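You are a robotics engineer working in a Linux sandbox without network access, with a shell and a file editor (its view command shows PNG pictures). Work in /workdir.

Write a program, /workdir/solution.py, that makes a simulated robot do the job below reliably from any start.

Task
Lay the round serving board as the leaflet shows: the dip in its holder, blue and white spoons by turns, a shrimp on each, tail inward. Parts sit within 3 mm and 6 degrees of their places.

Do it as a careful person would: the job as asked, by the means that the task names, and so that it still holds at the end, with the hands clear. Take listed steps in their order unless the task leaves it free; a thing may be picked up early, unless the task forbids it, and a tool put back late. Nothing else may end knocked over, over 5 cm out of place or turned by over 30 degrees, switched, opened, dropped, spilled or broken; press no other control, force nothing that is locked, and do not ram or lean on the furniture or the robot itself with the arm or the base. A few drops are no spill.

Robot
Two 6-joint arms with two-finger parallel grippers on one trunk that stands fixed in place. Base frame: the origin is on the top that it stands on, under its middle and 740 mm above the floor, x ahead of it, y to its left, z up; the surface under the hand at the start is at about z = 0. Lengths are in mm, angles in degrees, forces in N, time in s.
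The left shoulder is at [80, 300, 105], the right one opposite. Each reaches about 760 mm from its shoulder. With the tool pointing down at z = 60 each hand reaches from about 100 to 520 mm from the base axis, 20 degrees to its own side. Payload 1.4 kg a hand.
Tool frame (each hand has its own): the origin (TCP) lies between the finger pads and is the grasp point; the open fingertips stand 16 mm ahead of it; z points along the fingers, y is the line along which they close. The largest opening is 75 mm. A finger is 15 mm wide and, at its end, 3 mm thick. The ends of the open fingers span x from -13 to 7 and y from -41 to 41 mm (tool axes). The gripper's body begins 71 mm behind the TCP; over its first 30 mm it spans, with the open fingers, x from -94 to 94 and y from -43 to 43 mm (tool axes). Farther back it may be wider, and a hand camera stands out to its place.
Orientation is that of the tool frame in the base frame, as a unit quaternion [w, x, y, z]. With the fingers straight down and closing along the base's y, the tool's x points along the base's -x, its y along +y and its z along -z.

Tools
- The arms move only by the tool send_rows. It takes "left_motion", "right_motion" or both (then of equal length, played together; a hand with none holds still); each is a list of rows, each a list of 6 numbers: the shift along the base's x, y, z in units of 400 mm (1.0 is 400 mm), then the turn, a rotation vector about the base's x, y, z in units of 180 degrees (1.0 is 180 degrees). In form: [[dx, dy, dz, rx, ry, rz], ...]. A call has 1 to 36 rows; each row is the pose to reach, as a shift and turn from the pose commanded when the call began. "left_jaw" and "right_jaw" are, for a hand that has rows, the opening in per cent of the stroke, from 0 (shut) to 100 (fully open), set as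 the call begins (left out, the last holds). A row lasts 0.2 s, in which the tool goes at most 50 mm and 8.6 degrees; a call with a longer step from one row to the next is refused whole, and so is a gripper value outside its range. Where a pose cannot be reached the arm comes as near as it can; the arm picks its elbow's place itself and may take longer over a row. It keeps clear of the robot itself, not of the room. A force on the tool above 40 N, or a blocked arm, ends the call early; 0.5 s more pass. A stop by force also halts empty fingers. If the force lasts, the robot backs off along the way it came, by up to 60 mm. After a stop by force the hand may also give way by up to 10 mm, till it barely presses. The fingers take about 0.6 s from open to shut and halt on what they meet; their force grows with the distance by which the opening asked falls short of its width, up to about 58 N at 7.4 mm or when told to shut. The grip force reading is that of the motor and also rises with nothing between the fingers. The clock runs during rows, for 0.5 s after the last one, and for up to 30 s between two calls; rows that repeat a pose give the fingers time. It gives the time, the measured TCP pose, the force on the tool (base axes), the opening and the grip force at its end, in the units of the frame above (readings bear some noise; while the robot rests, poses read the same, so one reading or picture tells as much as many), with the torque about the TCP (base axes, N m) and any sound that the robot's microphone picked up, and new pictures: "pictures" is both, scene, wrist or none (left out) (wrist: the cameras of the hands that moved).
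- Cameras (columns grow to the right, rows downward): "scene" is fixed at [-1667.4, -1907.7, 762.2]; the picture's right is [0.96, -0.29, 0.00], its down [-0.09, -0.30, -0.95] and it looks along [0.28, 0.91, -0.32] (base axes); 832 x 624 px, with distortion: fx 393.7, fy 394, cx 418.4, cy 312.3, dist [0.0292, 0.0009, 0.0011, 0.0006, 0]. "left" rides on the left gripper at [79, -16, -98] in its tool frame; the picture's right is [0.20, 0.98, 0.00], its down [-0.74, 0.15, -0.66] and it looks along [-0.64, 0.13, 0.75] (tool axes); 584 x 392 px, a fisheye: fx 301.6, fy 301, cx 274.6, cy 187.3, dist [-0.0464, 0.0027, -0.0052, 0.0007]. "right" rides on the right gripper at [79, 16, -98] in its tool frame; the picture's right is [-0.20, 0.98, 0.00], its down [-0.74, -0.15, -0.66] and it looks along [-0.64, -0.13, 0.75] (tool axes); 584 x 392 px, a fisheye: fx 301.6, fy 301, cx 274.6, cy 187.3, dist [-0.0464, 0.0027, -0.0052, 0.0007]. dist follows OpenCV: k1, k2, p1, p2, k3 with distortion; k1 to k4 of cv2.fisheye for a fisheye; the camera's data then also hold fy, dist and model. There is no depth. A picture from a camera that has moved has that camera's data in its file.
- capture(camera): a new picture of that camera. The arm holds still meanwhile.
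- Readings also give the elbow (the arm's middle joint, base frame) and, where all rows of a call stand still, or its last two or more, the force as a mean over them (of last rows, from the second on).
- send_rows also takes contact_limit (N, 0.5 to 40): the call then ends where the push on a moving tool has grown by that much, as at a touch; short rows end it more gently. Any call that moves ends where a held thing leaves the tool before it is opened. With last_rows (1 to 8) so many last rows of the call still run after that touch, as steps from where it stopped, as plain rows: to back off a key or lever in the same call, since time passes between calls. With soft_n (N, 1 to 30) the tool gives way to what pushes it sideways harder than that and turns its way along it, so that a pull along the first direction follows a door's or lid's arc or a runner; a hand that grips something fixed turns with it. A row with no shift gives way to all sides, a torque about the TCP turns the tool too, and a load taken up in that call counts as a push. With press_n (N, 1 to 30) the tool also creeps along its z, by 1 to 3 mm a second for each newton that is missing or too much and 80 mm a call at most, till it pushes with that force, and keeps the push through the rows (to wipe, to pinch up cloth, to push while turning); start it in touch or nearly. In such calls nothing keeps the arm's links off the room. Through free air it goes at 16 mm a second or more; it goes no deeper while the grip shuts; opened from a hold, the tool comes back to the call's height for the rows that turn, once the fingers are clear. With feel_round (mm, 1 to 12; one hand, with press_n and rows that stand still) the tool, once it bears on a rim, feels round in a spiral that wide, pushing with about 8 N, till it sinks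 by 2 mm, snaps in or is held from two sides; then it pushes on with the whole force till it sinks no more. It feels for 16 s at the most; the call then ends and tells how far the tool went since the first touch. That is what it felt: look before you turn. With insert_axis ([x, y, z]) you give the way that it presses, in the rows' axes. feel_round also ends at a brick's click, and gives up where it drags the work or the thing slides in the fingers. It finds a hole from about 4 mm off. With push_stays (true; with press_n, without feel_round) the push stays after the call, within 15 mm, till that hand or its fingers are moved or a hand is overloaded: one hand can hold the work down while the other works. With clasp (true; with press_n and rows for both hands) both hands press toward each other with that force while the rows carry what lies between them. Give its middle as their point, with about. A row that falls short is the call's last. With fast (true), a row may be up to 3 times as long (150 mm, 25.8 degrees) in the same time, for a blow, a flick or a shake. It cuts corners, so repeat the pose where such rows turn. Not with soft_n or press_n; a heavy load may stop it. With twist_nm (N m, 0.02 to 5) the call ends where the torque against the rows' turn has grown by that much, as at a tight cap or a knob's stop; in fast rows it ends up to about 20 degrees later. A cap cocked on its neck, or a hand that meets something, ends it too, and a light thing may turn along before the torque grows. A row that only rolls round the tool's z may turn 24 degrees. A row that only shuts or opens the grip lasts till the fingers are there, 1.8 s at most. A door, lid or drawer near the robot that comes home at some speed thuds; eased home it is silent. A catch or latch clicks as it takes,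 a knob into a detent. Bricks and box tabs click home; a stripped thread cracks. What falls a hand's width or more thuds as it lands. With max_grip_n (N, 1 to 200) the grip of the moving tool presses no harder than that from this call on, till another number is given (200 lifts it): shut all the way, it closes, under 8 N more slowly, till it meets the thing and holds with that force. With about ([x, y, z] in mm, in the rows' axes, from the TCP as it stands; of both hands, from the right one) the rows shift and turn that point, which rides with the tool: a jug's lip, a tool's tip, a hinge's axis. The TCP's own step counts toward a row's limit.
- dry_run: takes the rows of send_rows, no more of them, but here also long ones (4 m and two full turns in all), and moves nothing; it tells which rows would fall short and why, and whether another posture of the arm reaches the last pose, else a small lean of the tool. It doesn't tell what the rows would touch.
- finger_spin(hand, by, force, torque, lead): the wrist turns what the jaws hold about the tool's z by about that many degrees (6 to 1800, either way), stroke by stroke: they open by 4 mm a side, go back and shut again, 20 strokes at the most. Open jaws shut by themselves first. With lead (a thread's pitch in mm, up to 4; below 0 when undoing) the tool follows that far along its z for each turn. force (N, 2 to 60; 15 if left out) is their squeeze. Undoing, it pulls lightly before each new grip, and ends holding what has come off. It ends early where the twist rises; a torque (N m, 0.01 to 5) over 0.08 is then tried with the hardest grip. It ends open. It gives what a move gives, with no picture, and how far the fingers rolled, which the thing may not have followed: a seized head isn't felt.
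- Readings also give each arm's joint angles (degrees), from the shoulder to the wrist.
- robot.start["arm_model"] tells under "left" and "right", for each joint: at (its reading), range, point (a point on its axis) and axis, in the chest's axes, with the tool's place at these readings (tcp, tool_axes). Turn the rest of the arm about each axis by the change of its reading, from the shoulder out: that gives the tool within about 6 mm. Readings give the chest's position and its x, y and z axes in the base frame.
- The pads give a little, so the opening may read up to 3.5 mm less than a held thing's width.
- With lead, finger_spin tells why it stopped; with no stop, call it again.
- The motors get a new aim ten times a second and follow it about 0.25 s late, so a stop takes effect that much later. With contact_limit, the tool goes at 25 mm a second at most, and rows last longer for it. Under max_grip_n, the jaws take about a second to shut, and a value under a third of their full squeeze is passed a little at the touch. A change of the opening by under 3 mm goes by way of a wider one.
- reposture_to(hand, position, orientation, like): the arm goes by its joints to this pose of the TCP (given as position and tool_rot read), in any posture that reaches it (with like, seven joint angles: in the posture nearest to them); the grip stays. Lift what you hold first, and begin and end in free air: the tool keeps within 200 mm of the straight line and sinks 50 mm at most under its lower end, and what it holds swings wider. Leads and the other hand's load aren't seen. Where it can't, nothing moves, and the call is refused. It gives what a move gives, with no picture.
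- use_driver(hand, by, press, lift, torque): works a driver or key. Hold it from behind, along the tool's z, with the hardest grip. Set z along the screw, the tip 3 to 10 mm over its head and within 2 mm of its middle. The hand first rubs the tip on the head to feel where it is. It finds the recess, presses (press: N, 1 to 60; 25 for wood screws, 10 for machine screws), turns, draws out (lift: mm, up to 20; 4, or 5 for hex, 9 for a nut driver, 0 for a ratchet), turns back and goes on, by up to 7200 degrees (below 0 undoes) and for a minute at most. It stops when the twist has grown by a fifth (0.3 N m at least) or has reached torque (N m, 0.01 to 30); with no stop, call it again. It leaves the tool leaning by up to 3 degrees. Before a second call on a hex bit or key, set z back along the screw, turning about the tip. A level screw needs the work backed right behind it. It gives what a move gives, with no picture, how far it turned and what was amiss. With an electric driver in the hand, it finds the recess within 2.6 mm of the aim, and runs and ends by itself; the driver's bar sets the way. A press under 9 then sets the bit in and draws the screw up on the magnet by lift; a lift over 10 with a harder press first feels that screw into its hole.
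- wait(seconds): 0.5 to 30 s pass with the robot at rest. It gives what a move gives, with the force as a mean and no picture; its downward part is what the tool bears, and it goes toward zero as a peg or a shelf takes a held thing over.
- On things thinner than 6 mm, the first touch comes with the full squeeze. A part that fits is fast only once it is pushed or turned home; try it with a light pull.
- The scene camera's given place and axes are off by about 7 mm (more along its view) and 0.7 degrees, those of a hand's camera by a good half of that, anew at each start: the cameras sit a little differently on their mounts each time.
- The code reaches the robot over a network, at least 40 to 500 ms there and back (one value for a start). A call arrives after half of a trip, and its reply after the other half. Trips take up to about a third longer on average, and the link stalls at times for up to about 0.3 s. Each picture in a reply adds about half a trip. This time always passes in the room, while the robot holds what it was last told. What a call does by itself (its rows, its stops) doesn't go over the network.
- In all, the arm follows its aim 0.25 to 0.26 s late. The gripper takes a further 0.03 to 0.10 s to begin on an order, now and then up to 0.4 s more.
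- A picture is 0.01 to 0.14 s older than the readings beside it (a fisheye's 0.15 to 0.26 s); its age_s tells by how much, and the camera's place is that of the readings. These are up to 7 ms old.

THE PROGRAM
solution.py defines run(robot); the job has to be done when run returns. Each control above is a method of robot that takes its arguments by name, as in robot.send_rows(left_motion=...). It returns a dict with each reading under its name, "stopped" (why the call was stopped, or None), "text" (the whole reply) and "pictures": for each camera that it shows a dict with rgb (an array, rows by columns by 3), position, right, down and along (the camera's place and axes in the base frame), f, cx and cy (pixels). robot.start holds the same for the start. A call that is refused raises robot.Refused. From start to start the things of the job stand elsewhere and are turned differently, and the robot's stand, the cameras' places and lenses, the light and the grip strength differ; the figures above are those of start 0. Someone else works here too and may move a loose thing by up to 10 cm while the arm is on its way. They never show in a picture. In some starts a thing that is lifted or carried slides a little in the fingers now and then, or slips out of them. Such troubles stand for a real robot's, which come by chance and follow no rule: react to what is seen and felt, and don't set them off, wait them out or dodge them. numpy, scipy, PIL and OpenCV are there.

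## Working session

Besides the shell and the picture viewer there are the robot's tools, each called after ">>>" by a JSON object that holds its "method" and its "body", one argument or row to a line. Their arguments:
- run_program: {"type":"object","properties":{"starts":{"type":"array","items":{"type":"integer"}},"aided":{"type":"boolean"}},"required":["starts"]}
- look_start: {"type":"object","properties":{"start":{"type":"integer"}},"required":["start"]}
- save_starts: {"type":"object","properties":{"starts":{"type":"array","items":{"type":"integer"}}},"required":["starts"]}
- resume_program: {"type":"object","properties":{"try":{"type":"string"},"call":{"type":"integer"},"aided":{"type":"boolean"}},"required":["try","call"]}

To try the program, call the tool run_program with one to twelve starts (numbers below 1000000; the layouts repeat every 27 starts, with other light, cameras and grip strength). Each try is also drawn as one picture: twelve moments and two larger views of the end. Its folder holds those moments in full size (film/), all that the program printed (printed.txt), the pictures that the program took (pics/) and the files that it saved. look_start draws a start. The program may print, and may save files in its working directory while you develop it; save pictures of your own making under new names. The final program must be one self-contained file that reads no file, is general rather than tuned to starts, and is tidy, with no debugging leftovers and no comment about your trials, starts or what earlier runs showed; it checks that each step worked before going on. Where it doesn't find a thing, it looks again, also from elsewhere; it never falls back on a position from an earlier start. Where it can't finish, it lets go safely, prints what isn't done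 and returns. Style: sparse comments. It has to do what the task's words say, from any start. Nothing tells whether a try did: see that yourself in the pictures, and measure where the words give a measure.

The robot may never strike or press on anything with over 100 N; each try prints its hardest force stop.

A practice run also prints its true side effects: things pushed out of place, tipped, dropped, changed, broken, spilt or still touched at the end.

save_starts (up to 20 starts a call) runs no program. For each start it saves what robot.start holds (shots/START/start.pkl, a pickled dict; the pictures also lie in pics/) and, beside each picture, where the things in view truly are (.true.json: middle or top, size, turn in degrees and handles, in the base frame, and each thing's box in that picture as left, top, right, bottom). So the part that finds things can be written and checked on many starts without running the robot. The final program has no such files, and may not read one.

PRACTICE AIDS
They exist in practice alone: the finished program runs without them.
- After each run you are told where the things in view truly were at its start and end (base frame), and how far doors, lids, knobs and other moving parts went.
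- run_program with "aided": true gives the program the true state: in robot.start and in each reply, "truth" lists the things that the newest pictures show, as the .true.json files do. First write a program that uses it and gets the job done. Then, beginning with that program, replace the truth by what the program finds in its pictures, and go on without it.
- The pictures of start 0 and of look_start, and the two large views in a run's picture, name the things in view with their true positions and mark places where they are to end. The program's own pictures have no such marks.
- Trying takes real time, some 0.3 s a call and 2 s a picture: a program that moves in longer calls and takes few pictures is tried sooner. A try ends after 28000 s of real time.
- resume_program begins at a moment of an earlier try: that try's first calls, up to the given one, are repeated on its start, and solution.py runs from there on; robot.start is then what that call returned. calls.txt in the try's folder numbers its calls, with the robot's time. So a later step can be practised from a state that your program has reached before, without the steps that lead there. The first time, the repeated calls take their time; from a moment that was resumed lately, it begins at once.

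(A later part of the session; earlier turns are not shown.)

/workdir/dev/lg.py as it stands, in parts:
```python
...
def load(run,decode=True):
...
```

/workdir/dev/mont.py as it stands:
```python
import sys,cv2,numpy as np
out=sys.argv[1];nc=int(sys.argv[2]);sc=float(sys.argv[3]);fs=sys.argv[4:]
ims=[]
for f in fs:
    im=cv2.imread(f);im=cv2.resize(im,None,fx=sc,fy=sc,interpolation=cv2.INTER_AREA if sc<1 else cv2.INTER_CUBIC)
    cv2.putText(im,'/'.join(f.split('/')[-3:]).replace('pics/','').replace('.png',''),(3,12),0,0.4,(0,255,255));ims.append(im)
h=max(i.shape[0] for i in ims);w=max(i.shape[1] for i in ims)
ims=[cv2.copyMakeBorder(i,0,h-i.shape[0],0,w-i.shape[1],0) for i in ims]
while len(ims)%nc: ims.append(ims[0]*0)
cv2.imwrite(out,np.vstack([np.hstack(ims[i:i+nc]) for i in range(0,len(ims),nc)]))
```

View /tmp/m.png

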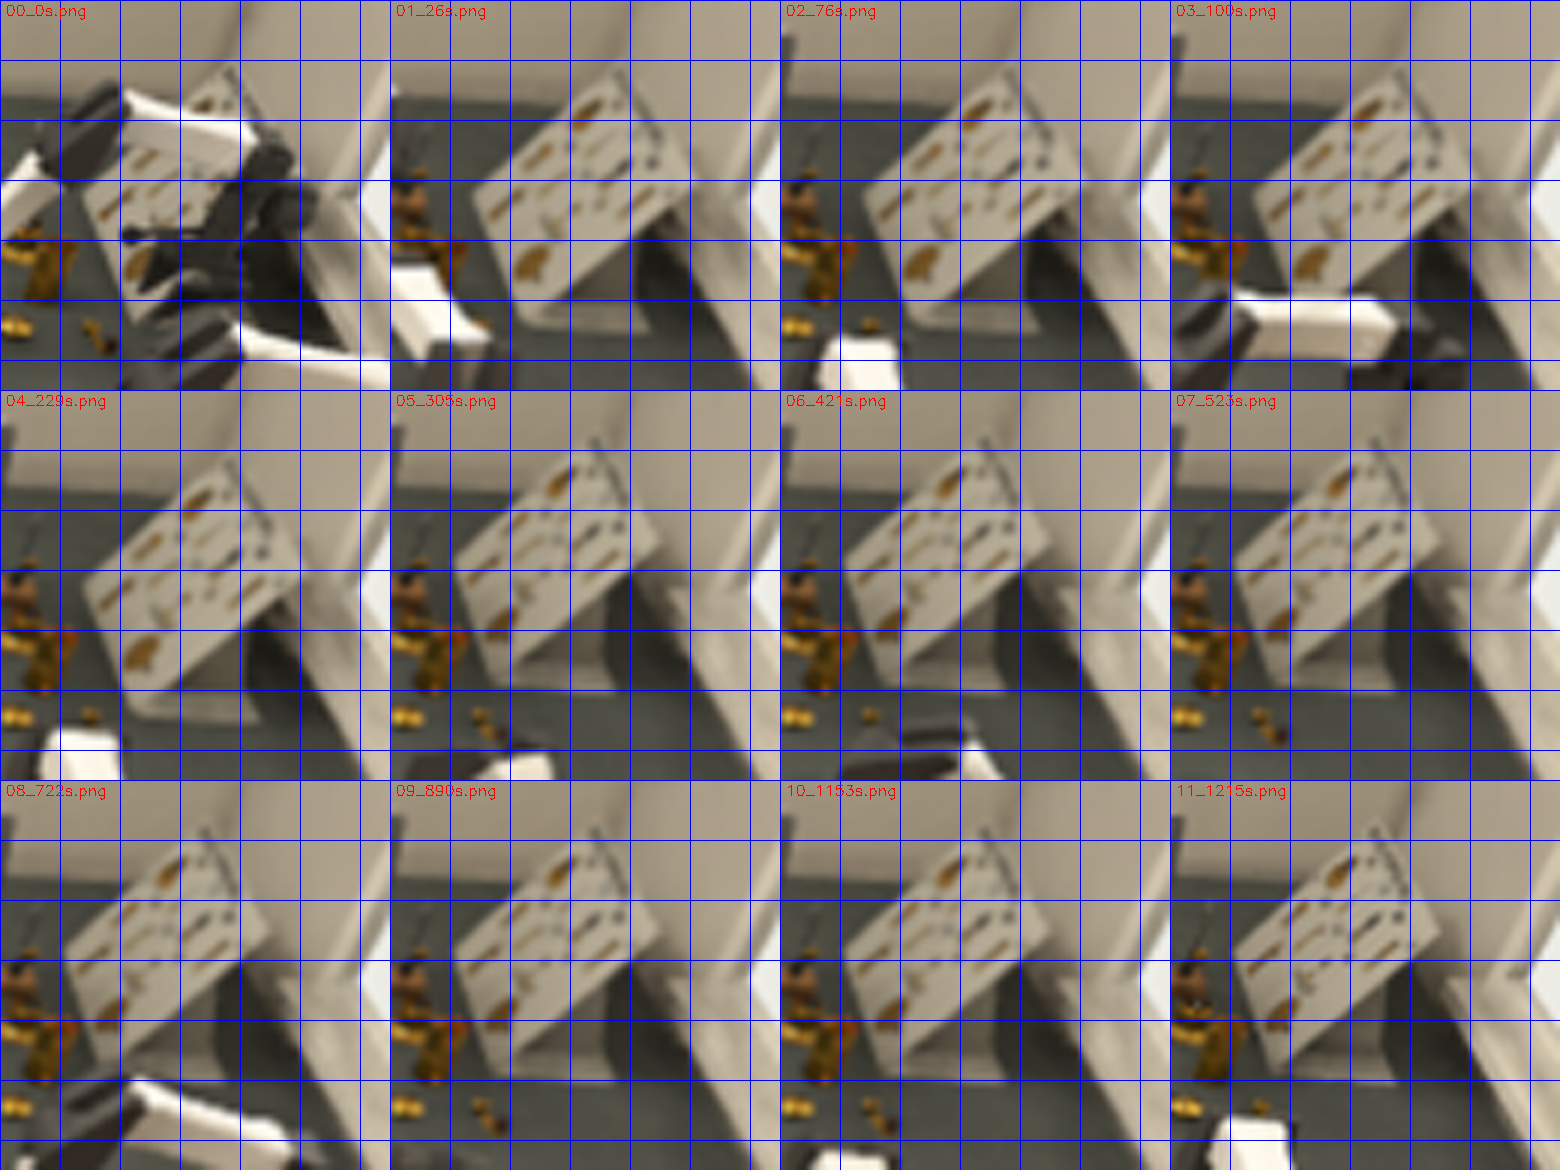

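```bash
cd /workdir; cat src/30_arm.py src/60_plan.py
```

```text
# One arm: its readings, its calibration and its moves

# Calibration: joint zeros (6), camera mount (6), foot shift (3), foot tilt (2) and the lens
# (focal length, its excess in y, centre (2), distortion).
CAL_MEAN = np.array([.2, .5, -.1, 0, 0, 0, 0, 0, 0, -.1, -.1, .1, 0, 0, -2.4, .1, -.85, -.45, -.3, .85, -.4, 0])
CAL_SPREAD = np.array([.5, .4, .45, 2.4, 2, 2.4, .3, .3, .3, .2, .2, .2, 9, 3, 2.6, .25, .4, .5, .2, .6, .6, .002])
TIP = shift(0, .3, 1.3)
BACKLASH = np.array([.15, .02, 0, .03, .07, .06])
FRICTION = np.array([.28, .55, .52, .42, .45, .37])


class Arm:
    def __init__(self, robot, side):
        self.robot, self.side = robot, side
        self.sign = s = 1 if side == "left" else -1
        self.foot = shift(60, 300 * s, 105)
        axes = [[.2034 * s, -.7385, -.6428], [.9791, .1534 * s, .1334 * s], [0, -.6565, .7543]]
        self.mount = frame(Rotation.from_matrix(axes), (78.5, -16.3 * s, -99.8))
        self.grey = np.full(3, 80, np.float32)
        self.cal = CAL_MEAN.copy()
        self.play, self.trim, self.drag = np.zeros((3, 6))
        self.q, self.snags = None, []
        self.read(robot.start)
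        self.aim = self.q.copy()

    def read(self, reply, path=()):
        s, side = self.sign, self.side
        a = reply[side + "_joint angles"]
        direct = np.array([-s * a[0], a[1], a[3] - 90, a[4], s * (a[5] - 90), -s * a[6]])
        probe = links(direct + np.vstack([np.zeros(6), .1 * np.eye(6)]))[3][:, :3, 3]
        slope = (probe[1:] - probe[0]) / .1
        miss = reply[side + "_position"] - self.foot[:3, 3] - probe[0]
        q = direct + np.linalg.solve(slope @ slope.T + 12 * np.eye(6), slope @ miss)
        if self.q is not None:
            link = self.q + self.play
            for row in path:
                passed = np.clip(link, row - BACKLASH, row + BACKLASH)
                link = np.where(abs(row - q) > 1.2, passed, link)
            self.play = np.clip(link - q, -BACKLASH, BACKLASH)
        self.q = q
        self.opening = reply[side + "_gripper_width"]

    def base(self, cal=None):
        cal = self.cal if cal is None else cal
        return nudge(self.foot, np.r_[cal[12:17], 0])

    def camera_mount(self, cal=None):
        return nudge(np.eye(4), (self.cal if cal is None else cal)[6:12]) @ self.mount

    def bias(self, q, cal=None):
        """True minus read joint angles: zero offsets and droop."""
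        bias = np.zeros(np.shape(q)) + (self.cal if cal is None else cal)[:6]
        pitch = np.radians(q[..., 1:4].sum(-1))
        bias[..., 1] += .24 * np.sin(np.radians(q[..., 1]))
        bias[..., 3] += .6 * np.cos(pitch)
        bias[..., 4] -= .36 * np.sin(np.radians(q[..., 4])) * np.sin(pitch)
        return bias

    def tool(self, q=None, cal=None):
        """The true pose of the tool at these (or the present) readings."""
        q = self.q + self.play if q is None else q
        return self.base(cal) @ links(q + self.bias(q, cal))[3] @ TIP

    def solve(self, tool):
        q = joints_for(inv(self.base()) @ tool @ inv(TIP))
        return q - self.bias(q - self.cal[:6])

    def balls(self, q, opening):
        """Centres and radii of the balls that cover upper arm, forearm, wrist and hand."""
        groups = UPPER_BALLS, FORE_BALLS, WRIST_BALLS, hand_balls(opening, self.sign)
        poses = [self.base() @ link for link in links(q + self.bias(q))]
        poses[3] = poses[3] @ TIP
        return [(apply(pose, group[:, :3]), group[:, 3]) for pose, group in zip(poses, groups)]

    def rows(self, path):
        poses = links(np.vstack([self.aim, path]))[3]
        return [(between(poses[0], pose) / np.repeat([400, 180], 3)).tolist() for pose in poses[1:]]

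    def friction(self):
        return FRICTION + np.eye(6)[1] * .6 * np.sin(np.radians(max(self.q[1], -20)))

    def glide(self, *tools):
        """Goes straight from pose to pose, each joint's aim ahead of it by its friction."""
        legs = zip([self.tool(self.q), *tools], tools)
        path = self.solve(np.array([nudge(a, k / 11 * between(a, b)) for a, b in legs for k in range(1, 12)]))
        if joint_room(path).min() < -1.5:
            raise Trouble(f"the {self.side} arm is too short")
        rows = paced(np.vstack([self.q, path]), .35)
        ahead = rows + self.friction() * np.clip((rows - np.vstack([self.q, rows[:-1]])) / .1, -1, 1)
        self.trim, self.drag = np.zeros((2, 6))
        drive({self: np.clip([*ahead, ahead[-1], rows[-1]], JOINT_MIN, JOINT_MAX)})

    def correct(self, held, miss):
        """Nudges the frame held, chiefly by the wrist. What a joint falls short adds to its next aim."""
        poses = self.tool(self.q + .1 * np.eye(7, 6, -1)) @ held
        slope = np.stack([between(poses[0], pose) for pose in poses[1:]], 1) / .1
        scale, ease = np.array([.3, .3, .5, .9, .9, .5]), np.array([.15, .5, .2, .7, .7, 1.5])
        gain = slope * ease / scale[:, None]
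        step = ease * np.linalg.solve(gain.T @ gain + np.eye(6), gain.T @ (miss / scale))
        step /= max(1, abs(step).max() / 2.5)
        wish, sense = self.q + step, step / (abs(step) + .12)
        drive({self: np.clip([wish + self.trim + sense * (self.friction() + self.drag)] * 3, JOINT_MIN, JOINT_MAX)})
        self.trim = np.clip(self.trim + .35 * (wish - self.q), -.8, .8)
        self.drag = np.clip(self.drag + .4 * sense * (wish - self.q), -.8 * self.friction(), .3)

    def anchor(self, reply):
        """After a stop the commanded pose is known only roughly; this sets it to the one read."""
        self.aim = self.q.copy()
        pose = self.foot @ links(self.aim)[3]
        spin = np.roll(Rotation.from_matrix(pose[:3, :3]).as_quat(), 1)
        with contextlib.suppress(self.robot.Refused):
            self.read(self.robot.reposture_to(hand=self.side, position=pose[:3, 3].tolist(), orientation=spin.tolist(),
                                              like=list(reply[self.side + "_joint angles"])))

    def set_jaws(self, opening, **options):
        drive({self: [self.aim] * 2}, opening, **options)


def paced(path, pace=1.0):
    """Rows along a dense joint path, short enough for the robot, and eased at both ends."""
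    tool, step, swing = links(path)[3], 42 * pace, 7.8 * pace
    cosine = (np.einsum("nij,nij->n", tool[1:, :3, :3], tool[:-1, :3, :3]) - 1) / 2
    cost = np.max([norm(np.diff(tool[:, :3, 3], axis=0), axis=1) / step,
                   np.degrees(np.arccos(np.clip(cosine, -1, 1))) / swing,
                   abs(np.diff(path, axis=0)).max(1) / (1.3 * swing)], 0)
    run = np.r_[0, np.cumsum(cost + 1e-9)]
    total = run[-1]
    marks = [total]
    if total > .8:
        marks = np.r_[np.linspace(.4, total - .3, int(np.ceil(total - .7)) + 1), total]
    return np.stack([np.interp(marks, run, joint) for joint in path.T], 1)


def drive(paths, opening=None, **options):
    """Sends joint paths ({arm: rows}) and returns the last reply. Raises Trouble on a stop."""
    count = max(len(path) for path in paths.values())
    pictures = options.pop("pictures", "none")
    for begin in range(0, count, 36):
        index = np.arange(begin, min(begin + 36, count))
        parts = {arm: np.asarray(path)[np.minimum(index, len(path) - 1)]
                 for arm, path in paths.items()}
        for arm, part in parts.items():
            options[arm.side + "_motion"] = arm.rows(part)
            if opening is not None and begin == 0:
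                options[arm.side + "_jaw"] = float(np.clip(100 * opening / STROKE, 0, 100))
            else:
                options.pop(arm.side + "_jaw", None)
        reply = arm.robot.send_rows(pictures=pictures if begin + 36 >= count else "none", **options)
        amiss = reply["stopped"]
        for arm, part in parts.items():
            arm.read(reply, () if reply["stopped"] else part)
            arm.aim = part[-1].copy()
            if reply["stopped"] or "out of reach" in reply["text"] and abs(arm.aim - arm.q).max() > 1.2:
                arm.anchor(reply)
                amiss = amiss or f"the {arm.side} arm fell short"
        if amiss:
            raise Trouble(amiss)
    return reply


# Room to move in

POLE = np.vstack([beads((0, 0, 0, 53), (0, 0, 36, 55), 4), beads((0, 0, 55, 48), (0, 0, 90, 36), 3),
                  beads((0, 0, 105, 20), (-150, 0, 555, 20), 30)])
FOOT = np.vstack([beads((0, 0, -105, 43), (0, 0, -60, 42), 5), beads((0, 0, -40, 38), (0, 0, 0, 38), 3)])
# The robot itself keeps a hand out of this zone round each foot.
GUARDED = np.vstack([beads((0, -72, -73, 46), (0, 72, -73, 46), 5), beads((0, 0, -60, 71), (0, 0, -3, 51), 3)])


def gap(balls, others):
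    (centres, radii), (other_centres, other_radii) = balls, others
    squares = ((centres**2).sum(-1)[..., None] + (other_centres**2).sum(-1)[..., None, :]
               - 2 * centres @ np.swapaxes(other_centres, -1, -2))
    return (np.sqrt(abs(squares)) - radii[:, None] - other_radii).min((-1, -2))


def joined(groups):
    return np.concatenate([g[0] for g in groups], -2), np.concatenate([g[1] for g in groups])


class Space:
    """What an arm has to keep clear of: things, clutter, the table and the robot."""

    def __init__(self, things, clutter, postures):
        # A spoon in its seat turns at the least touch, so it is given a wider berth.
        berths = [apply(t.pose @ shift(0, side, 3), skin(t.kind))
                  for t in things if "spoon" in t.kind and t.seat is not None for side in (-4, 4)]
        berths += [apply(t.pose, ring(138.5, 138.5, BOARD_TOP - 1, 300)) for t in things if t.kind == "board"]
        self.tree = cKDTree(np.vstack([apply(t.pose, skin(t.kind)) for t in things] + berths + [clutter]))
        self.postures = postures

    def room(self, arm, q, opening, load=None):
        """Clearance at these joint angles, negative also beyond the joints' range."""
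        within = joint_room(q) > 1.5
        room = joint_room(q) / 2 - 40
        if not within.any():
            return room
        upper, fore, wrist, hand = arm.balls(q[within], opening)
        as_read = apply(links(q[within])[3] @ TIP, hand_balls(opening, arm.sign)[:, :3]), hand[1]
        zones = np.vstack([GUARDED + (a.foot - arm.foot)[:, 3] for a in self.postures])
        guard = np.minimum(gap(as_read, (zones[:, :3], zones[:, 3])), gap(hand, upper) - 9)
        if load is not None:
            hand = joined([hand, (apply(arm.tool(q[within]), load), np.full(len(load), 2.0))])
        moving = joined([fore, wrist, hand])
        fixed = [(POLE[:, :3], POLE[:, 3])] + [(apply(a.foot, FOOT[:, :3]), FOOT[:, 3]) for a in self.postures]
        for other, posture in self.postures.items():
            if other is not arm:
                fixed += [(c[::2], r[::2] + 12) for c, r in other.balls(posture, STROKE)]
        things = self.tree.query(moving[0], distance_upper_bound=80)[0]
        body = np.min([gap(moving, joined(fixed)), gap(hand, upper), guard], 0)
        room[within] = np.minimum((np.minimum(things, moving[0][..., 2]) - moving[1]).min(-1), 1.5 * body - 4)
        return np.minimum(room, 38)

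    def route(self, arm, goal, load=None):
        """A dense joint path to the goal. With a load, the tool turns only about the vertical."""
        ends = np.array([arm.aim, goal])
        a, b = (to_polar(inv(arm.foot) @ tool) for tool in arm.tool(ends))
        spare = self.room(arm, ends, arm.opening, load) - 1

        def through(knots):
            legs = map(np.linspace, [a, *knots], [*knots, b], (10, 18, 18, 10))
            return arm.solve(arm.foot @ from_polar(np.vstack(list(legs))))

        def lack(path, plenty=26):
            away = abs(np.nan_to_num(path)[:, None] - ends).max(2)
            wanted = np.minimum((spare + 1.5 * away).min(1), plenty)
            return np.maximum(wanted - self.room(arm, path, arm.opening, load), 0)

        def trials():
            for radius, rise in itertools.product((None, 300, 240, 380, 190), (None, 0, 30, 60)):
                knots = np.linspace(a, b, 3)
                knots[:, 1] = radius or knots[:, 1]
                knots[:, 2] = knots[:, 2] if rise is None else knots[:, 2].max() + rise
                yield knots
            scale = np.array([20, 40, 30, 25, 10, 6]) * (np.arange(6) < (6 if load is None else 4))
            for _ in range(400):
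                yield best + RANDOM.normal(0, scale, (3, 6)) * (RANDOM.random((3, 6)) < .35)

        if load is None and not lack(np.linspace(*ends, 40)).any():
            return np.linspace(*ends, 40)
        best, least = None, np.inf
        for knots in trials():
            amiss = norm(lack(through(knots)))
            if amiss < least:
                best, least = knots, amiss
            if least < 2:
                break
        if lack(through(best), 14).max() > 6:
            raise Trouble(f"the {arm.side} arm has no clear way")
        return through(best)


# Grasps

WIDTH = {"holder": 56.5, "dip": 48.0, "blue spoon": 44.0, "white spoon": 44.0, "shrimp": 26.5}
# Height of the gripped spot on the part, and how far the fingers reach past it.
BITE = {"holder": (24, 14), "dip": (38, 8), "blue spoon": (18, 9), "white spoon": (18, 9), "shrimp": (0, 3.5)}
# How deep a part sinks into what bears it.
DEPTH = {"holder": 6, "dip": 17, "blue spoon": 6, "white spoon": 6, "shrimp": 0}
FINGERTIP = 13.0
HOVER = 60.0
TIPPING = 86.0


def parked(arm):
    return np.array([90.0 * arm.sign, 8, -12, 83, 0, 0])


def gape(kind, askew=False):
    return min(WIDTH[kind] + (14 if kind == "shrimp" else 20) + 30 * askew, 70 if askew else STROKE)


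@functools.cache
def grasps(kind, askew=False):
    """Tool poses in the part's frame, and what each costs. Those askew only serve to fetch it."""
    height, past = BITE[kind]
    flips, leans = ((0,) if kind in ROUND else (0, 180)), ((-14, 0, 14) if kind == "shrimp" else (0,))
    if askew:
        flips, leans, past = np.add.outer(flips, (-55, -42, -28, -14, 0, 14, 28, 42, 55)).ravel(), (-9, 0, 9), past - 2
    pitches = np.arange(-40, 25 if kind == "shrimp" else 41, 8 if askew or kind in ROUND else 4)
    flip, lean, pitch = corners(flips, leans, pitches).T
    poses = shift(z=height) @ turn(2, flip) @ turn(0, lean) @ turn(1, pitch) @ DOWN @ shift(2, 0, past - FINGERTIP)
    return poses, ((pitch - 6) / 24)**2 + (lean / 12)**2 + (wrap(flip, 180) / 20)**2


def grasps_on_fallen(kind, fall):
    """Tool poses on a fallen part, and their costs: nil for a deep grip that leans enough to tip it up."""
    share, flip, pitch = corners((.75, .55), (0, 180), range(-46, 39, 4)).T
    poses = shift(z=share * BITE[kind][0]) @ turn(1, fall + pitch) @ turn(2, flip) @ DOWN @ shift(z=4.5 - FINGERTIP)
    hand = hand_balls(gape(kind), 1)
    leaning = (apply(resting(kind, fall - TIPPING) @ poses, hand[:, :3])[..., 2] - hand[:, 3]).min(1) > 2
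    return poses, 3.0 * (share < .7) + 10 * ~leaning


def upright(part):
    """The pose that a grip goes by: a shrimp is taken from above even where it has rolled over."""
    return part.pose @ turn(0, -roll_of(part.pose) * (part.kind == "shrimp"))


def lean_of(grip):
    """By how much the tool leans sideways on the part."""
    return bearing(grip[..., 1, 2], -grip[..., 2, 2])


def raised(arm, tool, rise=HOVER):
    """Poses above the given ones: out from under a shoulder, drawn in where the arm is too short."""
    inward = (arm.foot[:3, 3] - tool[..., :3, 3]) * (1, 1, 0)
    dodge = np.clip(165 - norm(inward, axis=-1, keepdims=True), 0, 35) * (rise > 30)
    best = None
    for back in (40, 25, 12, -dodge):
        pose = shift(*np.moveaxis((back * unit(inward) + (0, 0, HOVER)) * rise / HOVER, -1, 0)) @ tool
        q = arm.solve(pose)
        within = (joint_room(q) > 3) & (q[..., 2] > -54)
        best = pose if best is None else np.where(within[..., None, None], pose, best)
    return best


def lift(arm, depth=0):
    tool = arm.tool()
    arm.glide(raised(arm, tool, max(depth, 6) + 8), raised(arm, tool))


def effort(space, arm, tools, opening, depth):
    """What it costs to stand at these tool poses and to come down on them; inf if it can't be done."""
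    shape, tools = tools.shape[:-2], tools.reshape(-1, 4, 4)
    cost = np.full(len(tools), np.inf)
    q = arm.solve(tools)
    plumb = arm.solve(shift(z=max(depth, 6) + 8) @ tools)
    at = np.flatnonzero((joint_room(q) > 3) & (joint_room(plumb) > 1.5))
    room = space.room(arm, q[at], opening)
    at, room = at[room > 1.5], room[room > 1.5]
    above = arm.solve(raised(arm, tools[at]))
    for part in (.2, .4, .6, 1):
        room = np.minimum(room, space.room(arm, q[at] + part * (above - q[at]), opening))
    stops = np.minimum(joint_room(q[at]), joint_room(above))
    cost[at] = np.where(room > 1.5, 4 / np.maximum(room, 1) + 4 / np.maximum(stops, 1), np.inf)
    snagged = sum(np.exp(-(norm(q[at] - snag, axis=1) / 20)**2) for snag in arm.snags)
    stretched = np.maximum(-38 - q[at, 2], 0) / 9
    cost[at] += np.where(snagged > 2.2, np.inf, 3 * snagged + stretched**2)
    return cost.reshape(shape)


def stances(space, arm, kind, pose, grips, opening):
    """For each grip on a part at this pose: the cheapest tool pose, and its cost."""
    spins = turn(2, np.arange(0, 360, 15) if kind in ROUND else [0])
    tools = pose @ spins[:, None] @ grips
    cost = effort(space, arm, tools, opening, DEPTH[kind])
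    return tools[cost.argmin(0), np.arange(len(grips))], cost.min(0)


def vantages(space, arm, place, distance, count, steepest):
    """Postures, as unlike as may be, from which the camera looks down on the place."""
    yaw, pitch, roll, right, down, far = RANDOM.uniform(
        (-115, -35, -25, -.4, -.42, .9), (115, 25, 25, .4, -.15, 1.6), (8000, 6)).T
    way = place - arm.foot[:3, 3]
    tools = turn(2, bearing(way[1], way[0]) + yaw) @ turn(1, pitch) @ turn(0, roll) @ DOWN
    cameras = tools @ arm.camera_mount()
    rays = np.einsum("nij,nj->ni", cameras[:, :3, :3], unit(np.c_[right, down, np.ones(len(far))]))
    tools[:, :3, 3] = place - rays * distance * far[:, None] - cameras[:, :3, 3]
    q = arm.solve(tools)
    downward = (rays[:, 2] < -.5) & (rays[:, 2] >= -steepest)
    at = np.flatnonzero((joint_room(q) > 5) & (tools[:, 2, 3] > 110) & downward)[:700]
    at = at[space.room(arm, q[at], STROKE) > 35]
    if not len(at):
        return []
    q, sharpness = q[at], rays[at, 2]**2 / far[at]**2
    poses = np.array([arm.tool(q, arm.cal + .01 * step) for step in np.eye(18, len(arm.cal), -1) * CAL_SPREAD])
    slopes = ((poses[1:] - poses[0])[..., :3, :] * (200, 200, 200, 1)).reshape(17, len(q), 12) / .01
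    gains = np.einsum("ink,jnk,n->nij", slopes, slopes, sharpness)
    chosen, fresh = [], np.ones(len(q), bool)
    while len(chosen) < count and fresh.any():
        chosen.append((np.linalg.slogdet(np.eye(17) + gains[chosen].sum(0) + gains)[1] * fresh).argmax())
        fresh &= norm(q - q[chosen[-1]], axis=1) > 28
    tour, left = [arm.aim], list(q[chosen])
    while left:
        tour.append(left.pop(np.argmin([norm(posture - tour[-1]) for posture in left])))
    return tour[1:]
```

```bash
cd /workdir; cat src/70_scene.py
```

```text
# Getting to know the table

SWEEP = np.array([
    (0, -25, 22, 83, 0, 0), (-35, -25, 30, 80, 0, 15), (-70, -22, 22, 83, 10, 0),
    (-100, -25, 30, 83, 0, 0), (-60, 8, -12, 83, -10, -20), (-22, 10, -15, 80, 12, 15),
    (22, 10, -15, 80, -12, -15), (60, 8, -12, 83, 10, 20), (100, -25, 30, 83, 0, 0),
    (70, -22, 22, 83, -10, 0), (35, -25, 30, 80, 0, -15)])
FOUND = .62
# What lies farther to the side of the board belongs to other jobs.
WORKPLACE = 660.0


class Scene:
    def __init__(self, robot):
        self.arms = [Arm(robot, side) for side in ("left", "right")]
        self.board, self.parts, self.leaflets, self.lost = None, [], [], set()
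        self.bare, self.clutter = np.ones(TABLE.shape[:2]), np.zeros((1, 3))

    def of(self, kind):
        return [part for part in self.parts if part.kind == kind]

    def things(self):
        return [thing for thing in [self.board, *self.parts, *self.leaflets] if thing is not None]

    def own(self, places):
        return places if self.board is None else places[abs(places[:, 1] - self.board.middle[1]) < WORKPLACE]

    def space(self, *without):
        things = [thing for thing in self.things() if thing not in without]
        return Space(things, self.clutter, {arm: parked(arm) for arm in self.arms})

    def travel(self, arm, goal, without=(), load=None, opening=None):
        space = self.space(*without)
        for other in self.arms:
            if other is not arm and abs(other.aim - parked(other)).max() > 3:
                drive({other: paced(space.route(other, parked(other)))})
        drive({arm: paced(space.route(arm, goal, load), 1 if load is None else .8)}, opening)

    def look(self, arm):
        reply = drive({arm: [arm.aim]}, pictures="wrist")
        view = View(arm, reply["pictures"][arm.side])
        view.mask(self.blocking(arm))
        return view

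    def blocking(self, arm):
        other = self.arms[arm is self.arms[0]]
        return [(POLE[:, :3], POLE[:, 3]), *other.balls(other.q, other.opening)]

    def nearest(self, place):
        return min(self.arms, key=lambda arm: norm(arm.foot[:3, 3] - place))

    def look_at(self, arm, place, distance, count, steepest=1.0):
        views = []
        for posture in vantages(self.space(), arm, place, distance, count, steepest):
            with contextlib.suppress(Trouble):
                self.travel(arm, posture, opening=STROKE)
                views.append(self.look(arm))
        return views

    def sweep(self):
        """Looks round with both arms; learns each camera's grey and its place on the hand."""
        views, blocking = [], []
        for posture in SWEEP:
            paths = {arm: [*paced(np.linspace(arm.aim, posture, 40)), posture, posture] for arm in self.arms}
            with contextlib.suppress(Trouble):
                reply = drive(paths, STROKE, pictures="wrist")
                views += [View(arm, reply["pictures"][arm.side]) for arm in self.arms]
                blocking += [self.blocking(arm) for arm in self.arms]
        drive({arm: paced(np.linspace(arm.aim, parked(arm), 40)) for arm in self.arms})
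        for arm in self.arms:
            learn_camera([view for view in views if view.arm is arm])
        for view, balls in zip(views, blocking):
            view.update()
            view.mask(balls)
        return views

    def follow_board(self, views):
        """Finds the board, with what is on it, where it has been moved to."""
        board = self.board

        def fit(pose, view):
            board.move(pose)
            return agreement(view.sights([board, *board.riders], 2), board, *board.riders)

        for _ in self.roam(views, board.middle, .5):
            for place in patches(views, TABLE, "board")[:2]:
                disc = Thing("disc", shift(*place), board.shape)
                try_out(views, disc, lying(disc), (30, 16, 8, 4))
                view = max(views, key=lambda view: view.clearness(disc.middle, BOARD_RADIUS))
                board.move(max(disc.pose @ turn(2, np.arange(0, 360, 2)), key=lambda pose: fit(pose, view)))
                if try_out(views, board, lying(board)) > FOUND:
                    return
        raise Astray("the board is not to be seen")

    def chart(self, views):
        """Maps the bare table, the leaflets, and all that is neither bare nor known."""
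        self.bare = top_view(views, TABLE, "table", 0)[1]
        self.leaflets = [leaflet for leaflet in find_leaflets(self.bare, views) if not any(
            (abs(apply(inv(leaflet.pose), [part.middle])[0, :2] - (95, 0)) < (95, 190)).all() for part in self.parts)]
        strange = TABLE[::3, ::3][cv2.erode(cv2.blur(self.bare, (5, 5)), np.ones((7, 7)))[::3, ::3] < .2]
        strange = strange[(strange[:, 0] > 170) | (abs(strange[:, 1]) > 450) & (strange[:, 0] > 60)]
        for thing in self.things():
            # The tray lies round the shrimps and is low.
            margin = {"shrimp": 190, "leaflet": 70}.get(thing.kind, 50)
            strange = strange[cKDTree(apply(thing.pose, skin(thing.kind))[:, :2]).query(strange[:, :2])[0] > margin]
        self.clutter = np.vstack([strange + (0, 0, height) for height in (15, 40, 65, 90, 110)])

    def take_bearings(self):
        """Finds the board and calibrates the arms on it. Returns the views and how well they agree."""
        for arm in self.arms:
            arm.cal = CAL_MEAN.copy()
        views = self.sweep()
        self.chart(views)
        for _ in self.roam(views, np.array([300.0, 0, 0]), 2):
            pose = spot_board(views)
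            if pose is not None:
                break
        else:
            raise Trouble("the board is not to be seen")
        self.board = Thing("board", pose)
        for arm in self.arms:
            views += self.look_at(arm, self.board.middle, np.clip(apart(arm.foot, pose) - 440, 260, 320), 8)
        return views, calibrate(views, self.board, self.arms)

    def survey(self):
        views, score = self.take_bearings()
        note('bearings', score)
        if score < .75:
            self.travel(self.arms[1], parked(self.arms[1]))
            views, score = self.take_bearings()
        for _ in range(2):
            for kind in PARTS:
                self.find(views, kind)
            adjust(views, {t: lying(t) for t in [self.board, *self.parts]}, arms=self.arms)
        self.chart(views)
        for kind in PARTS:
            if len(self.of(kind)) < PARTS[kind]:
                self.search(kind, np.mean([t.middle for t in self.of(kind) or [self.board]], 0), views)
        adjust(views, {t: lying(t) for t in [self.board, *self.parts]}, (3, 2), self.arms)
        self.chart(views)
        note('survey', self, views)

    def find(self, views, kind):
        """Adds the parts of this kind that the views show. Returns places worth a closer look."""
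        doubtful = []
        if len(self.of(kind)) == PARTS[kind] or not views:
            return doubtful
        on_board = norm(TABLE - self.board.pose[:3, 3], axis=2, keepdims=True) < BOARD_RADIUS
        area, falls = TABLE + on_board * (0, 0, BOARD_TOP), FALLS.get(kind, ()) if kind in self.lost else ()
        places = patches(views, area, kind)
        if kind == "dip" and falls:
            # A fallen cup may show only its china.
            places = np.vstack([places[:10], patches(views, area, "white spoon")])
        for place in self.own(places)[:25]:
            if any(norm(part.pose[:2, 3] - place[:2]) < 18 for part in self.of(kind)):
                continue
            fits = [recognise(views, kind, place, fall) for fall in (0, *falls)]
            thing, score = max(fits, key=lambda fit: fit[1] + .03 * (fit is fits[0]))
            if score < .35 or any(apart(part.pose, thing.pose) < 22 for part in self.of(kind)):
                continue
            if score < FOUND + .2 * all(view.clearness(place, 30) < .35 for view in views):
                doubtful.append((-score, *thing.middle))
                continue
            if kind == "dip" and falls:
                thing.pose = sauce_on_top(views, thing)
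            note('  found', kind, place, [round(float(fit[1]), 2) for fit in fits], thing)
            self.parts.append(thing)
            if len(self.of(kind)) == PARTS[kind]:
                break
        return [np.array(entry[1:]) for entry in sorted(doubtful)]

    def roam(self, views, around, enough, hints=()):
        """Adds views of the hinted places, then of all that are not yet seen well, nearest first."""
        grid = corners(np.arange(20, 600, 140), np.arange(-840, 841, 140), [15])
        grid = sorted(self.own(grid), key=lambda place: norm(place - around))
        visited = []
        while True:
            yield
            unseen = (p for p in grid if max((view.clearness(p, 70) for view in views), default=0) < enough)
            place = next((p for p in itertools.chain(hints, unseen) if all(norm(p - v) > 30 for v in visited)), None)
            if place is None or len(visited) > 30:
                return
            visited.append(place)
            arm = self.nearest(place)
            if norm(arm.foot[:2, 3] - place[:2]) < 680:
                views += self.look_at(arm, place, 220, 2)

    def search(self, kind, around, views):
        """Looks for all the missing parts of this kind or, starting without views, for one."""
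        hints, wanted = ([], PARTS[kind]) if views else ([around], min(len(self.of(kind)) + 1, PARTS[kind]))
        for _ in self.roam(views, around, .3, hints):
            hints[:] = self.find(views, kind)[:2] or hints
            if len(self.of(kind)) >= wanted:
                break
        for part in self.of(kind) if kind in ROUND and kind in self.lost else ():
            # Which end of it is the top shows only from aside.
            views += self.look_at(self.nearest(part.middle), part.middle, 210, 3, .82)
            self.parts.remove(part)
            self.find(views, kind)
            if not self.of(kind):
                self.parts.append(part)


def learn_camera(views):
    arm = views[0].arm
    pixels = np.vstack([view.rgb[10:150:6, 120:430:6].reshape(-1, 3) for view in views])
    grey = np.percentile(pixels, 30, axis=0)
    for bounds in [((-.9, -.2, -.25), (.4, .16, .2), (.1, .1, .1))] * 2 + [COLOURS["table"]]:
        grey = np.median(pixels[likeness(tones(pixels / grey), np.array(bounds)) > .5], 0)
    arm.grey = grey.astype(np.float32)
    mean = copy.copy(views[0])
    mean.rgb = np.mean([view.rgb for view in views], 0)
    mean.free = mean.free * (np.arange(len(mean.free)) < 270)[:, None]
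    fingers = Thing("hand", mean.tool, finger_shape(STROKE))
    adjust([mean], {fingers: np.array([8, 8, 8, .3, .3, .3])}, (24, 12, 6, 3, 2, 2), slack=RIGID)
    arm.mount = inv(fingers.pose) @ mean.pose


def calibrate(views, board, arms):
    """Calibrates the arms on the board: roughly by its pose in each view, then by its edges."""
    poses = [(view, board_in(view, [board.pose])) for view in views if view.shows(board)]
    poses = [(view, inv(view.pose) @ pose) for view, pose in poses if pose is not None]

    def unpack(x):
        return dict(zip(arms, CAL_MEAN + x[3:].reshape(2, -1) * CAL_SPREAD)), nudge(board.pose, [*x[:2], 0, 0, 0, x[2]])

    def misses(x):
        cal, pose = unpack(x)
        return np.concatenate([x[3:]] + [
            between(pose, v.arm.tool(v.q, cal[v.arm]) @ v.arm.camera_mount(cal[v.arm]) @ seen) / (2, 2, 2, 1, 1, 1)
            for v, seen in poses])

    cal, board.pose = unpack(least_squares(misses, np.zeros(3 + 2 * len(CAL_MEAN)), loss="soft_l1", max_nfev=15).x)
    for arm in arms:
        arm.cal = cal[arm]
    for view in views:
        view.update()
    sights = adjust(views, {board: lying(board)}, (8, 4, 2), arms)
    return min(agreement([sight for sight in sights if sight.view.arm is arm], board) for arm in arms)
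```

```bash
cd /workdir; cat runs/040_start2005/pics/084_left.json | tr -d '\n ' | cut -c1-700; echo; python - <<'E'
import json,glob,numpy as np
for f in sorted(glob.glob('runs/040_start2005/pics/*.json')):
    n=int(f.split('/')[-1][:3])
    if 17<=n<=112:
        j=json.load(open(f)); print(f.split('/')[-1], np.round(j['position']), np.round(j['along'],2))
E
sed -n 40,110p runs/040_start2005/calls.txt | awk '{printf "%s:%s ", $1,$2}'; python dev/mont.py /tmp/m.png 2 1 runs/040_start2005/pics/0{84,88,91,93}_left.png
```

```text
{"position":[51.8,31.2,249.6],"right":[0.1906,0.913,-0.3607],"down":[0.9667,-0.1106,0.2308],"along":[0.1708,-0.3927,-0.9037],"f":301.6,"cx":274.6,"cy":187.3,"fy":301.0,"dist":[-0.0464,0.0027,-0.0052,0.0007],"model":"fisheye","age_s":0.183}

020_left.json [268. -91. 209.] [ 0.11 -0.98 -0.16]
022_left.json [156. -65. 270.] [-0.17 -0.8  -0.57]
025_left.json [ 233. -137.  276.] [-0.22 -0.55 -0.8 ]
027_left.json [ 282. -186.  272.] [-0.35 -0.41 -0.85]
030_left.json [ 317. -102.  228.] [-0.46 -0.58 -0.67]
032_left.json [396. -65. 288.] [-0.58 -0.52 -0.62]
035_left.json [  94. -158.  259.] [ 0.72 -0.19 -0.67]
037_left.json [  63. -221.  228.] [ 0.78 -0.17 -0.61]
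041_right.json [ 218. -359.  312.] [ 0.   -0.43 -0.9 ]
043_right.json [ 237. -290.  287.] [-0.12 -0.54 -0.84]
046_right.json [ 328. -412.  297.] [-0.27 -0.27 -0.92]
048_right.json [ 367. -361.  266.] [-0.45 -0.49 -0.75]
051_right.json [ 260. -299.  260.] [ 0.09 -0.66 -0.75]
054_right.json [ 262. -207.  260.] [-0.14 -0.8  -0.58]
057_right.json [ 219. -361.  289.] [ 0.51  0.18 -0.84]
059_right.json [ 234. -414.  293.] [ 0.25  0.3  -0.92]
062_right.json [ 249. -731.  236.] [ 0.48  0.04 -0.88]
065_right.json [ 297. -742.  217.] [-0.35 -0.31 -0.88]
068_right.json [  30. -787.  236.] [-0.32  0.05 -0.95]
070_right.json [ -44. -799.  225.] [ 0.52 -0.36 -0.77]
073_right.json [ 480. -541.  286.] [ 0.4   0.23 -0.89]
075_right.json [ 528. -465.  211.] [-0.16 -0.6  -0.78]
078_right.json [ 534. -560.  232.] [-0.3  -0.45 -0.84]
080_right.json [ 434. -633.  254.] [ 0.53  0.14 -0.84]
084_left.json [ 52.  31. 250.] [ 0.17 -0.39 -0.9 ]
088_left.json [ 39.  79. 259.] [-0.41  0.01 -0.91]
091_left.json [451.  77. 243.] [ 0.08 -0.51 -0.86]
093_left.json [428. -45. 259.] [ 0.62  0.41 -0.67]
097_right.json [ 320. -557.  182.] [-0.65  0.01 -0.76]
099_right.json [ 320. -556.  146.] [-0.64  0.02 -0.77]
101_right.json [ 321. -554.  121.] [-0.64  0.02 -0.77]
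103_right.json [ 321. -554.  121.] [-0.64  0.02 -0.77]
106_right.json [ 321. -554.  178.] [-0.64  0.02 -0.76]
108_right.json [   4. -556.  194.] [ 0.32 -0.5  -0.81]
110_right.json [   2. -561.  138.] [ 0.32 -0.49 -0.81]
112_right.json [   1. -561.  134.] [ 0.31 -0.48 -0.82]
40:93.0 41:93.9 42:99.7 43:100.6 44:102.4 45:103.2 46:136.2 47:137.1 48:143.7 49:144.5 50:160.9 51:161.8 52:168.3 53:169.2 54:186.3 55:187.2 56:193.8 57:194.7 58:206.7 59:207.6 60:214.2 61:215.0 62:228.6 63:234.1 64:235.0 65:244.4 66:245.7 67:246.5 68:262.3 69:263.2 70:269.1 71:270.0 72:289.4 73:292.5 74:293.3 75:295.6 76:296.5 77:298.4 78:299.4 79:301.7 80:302.6 81:305.0 82:305.9 83:313.4 84:314.3 85:316.8 86:317.6 87:319.1 88:319.9 89:321.3 90:322.6 91:324.8 92:328.9 93:329.8 94:332.1 95:334.1 96:336.0 97:337.9 98:339.7 99:341.6 100:343.5 101:345.6 102:347.8 103:349.9 104:352.0 105:353.9 106:355.6 107:357.3 108:358.9 109:360.6 110:362.3 
```

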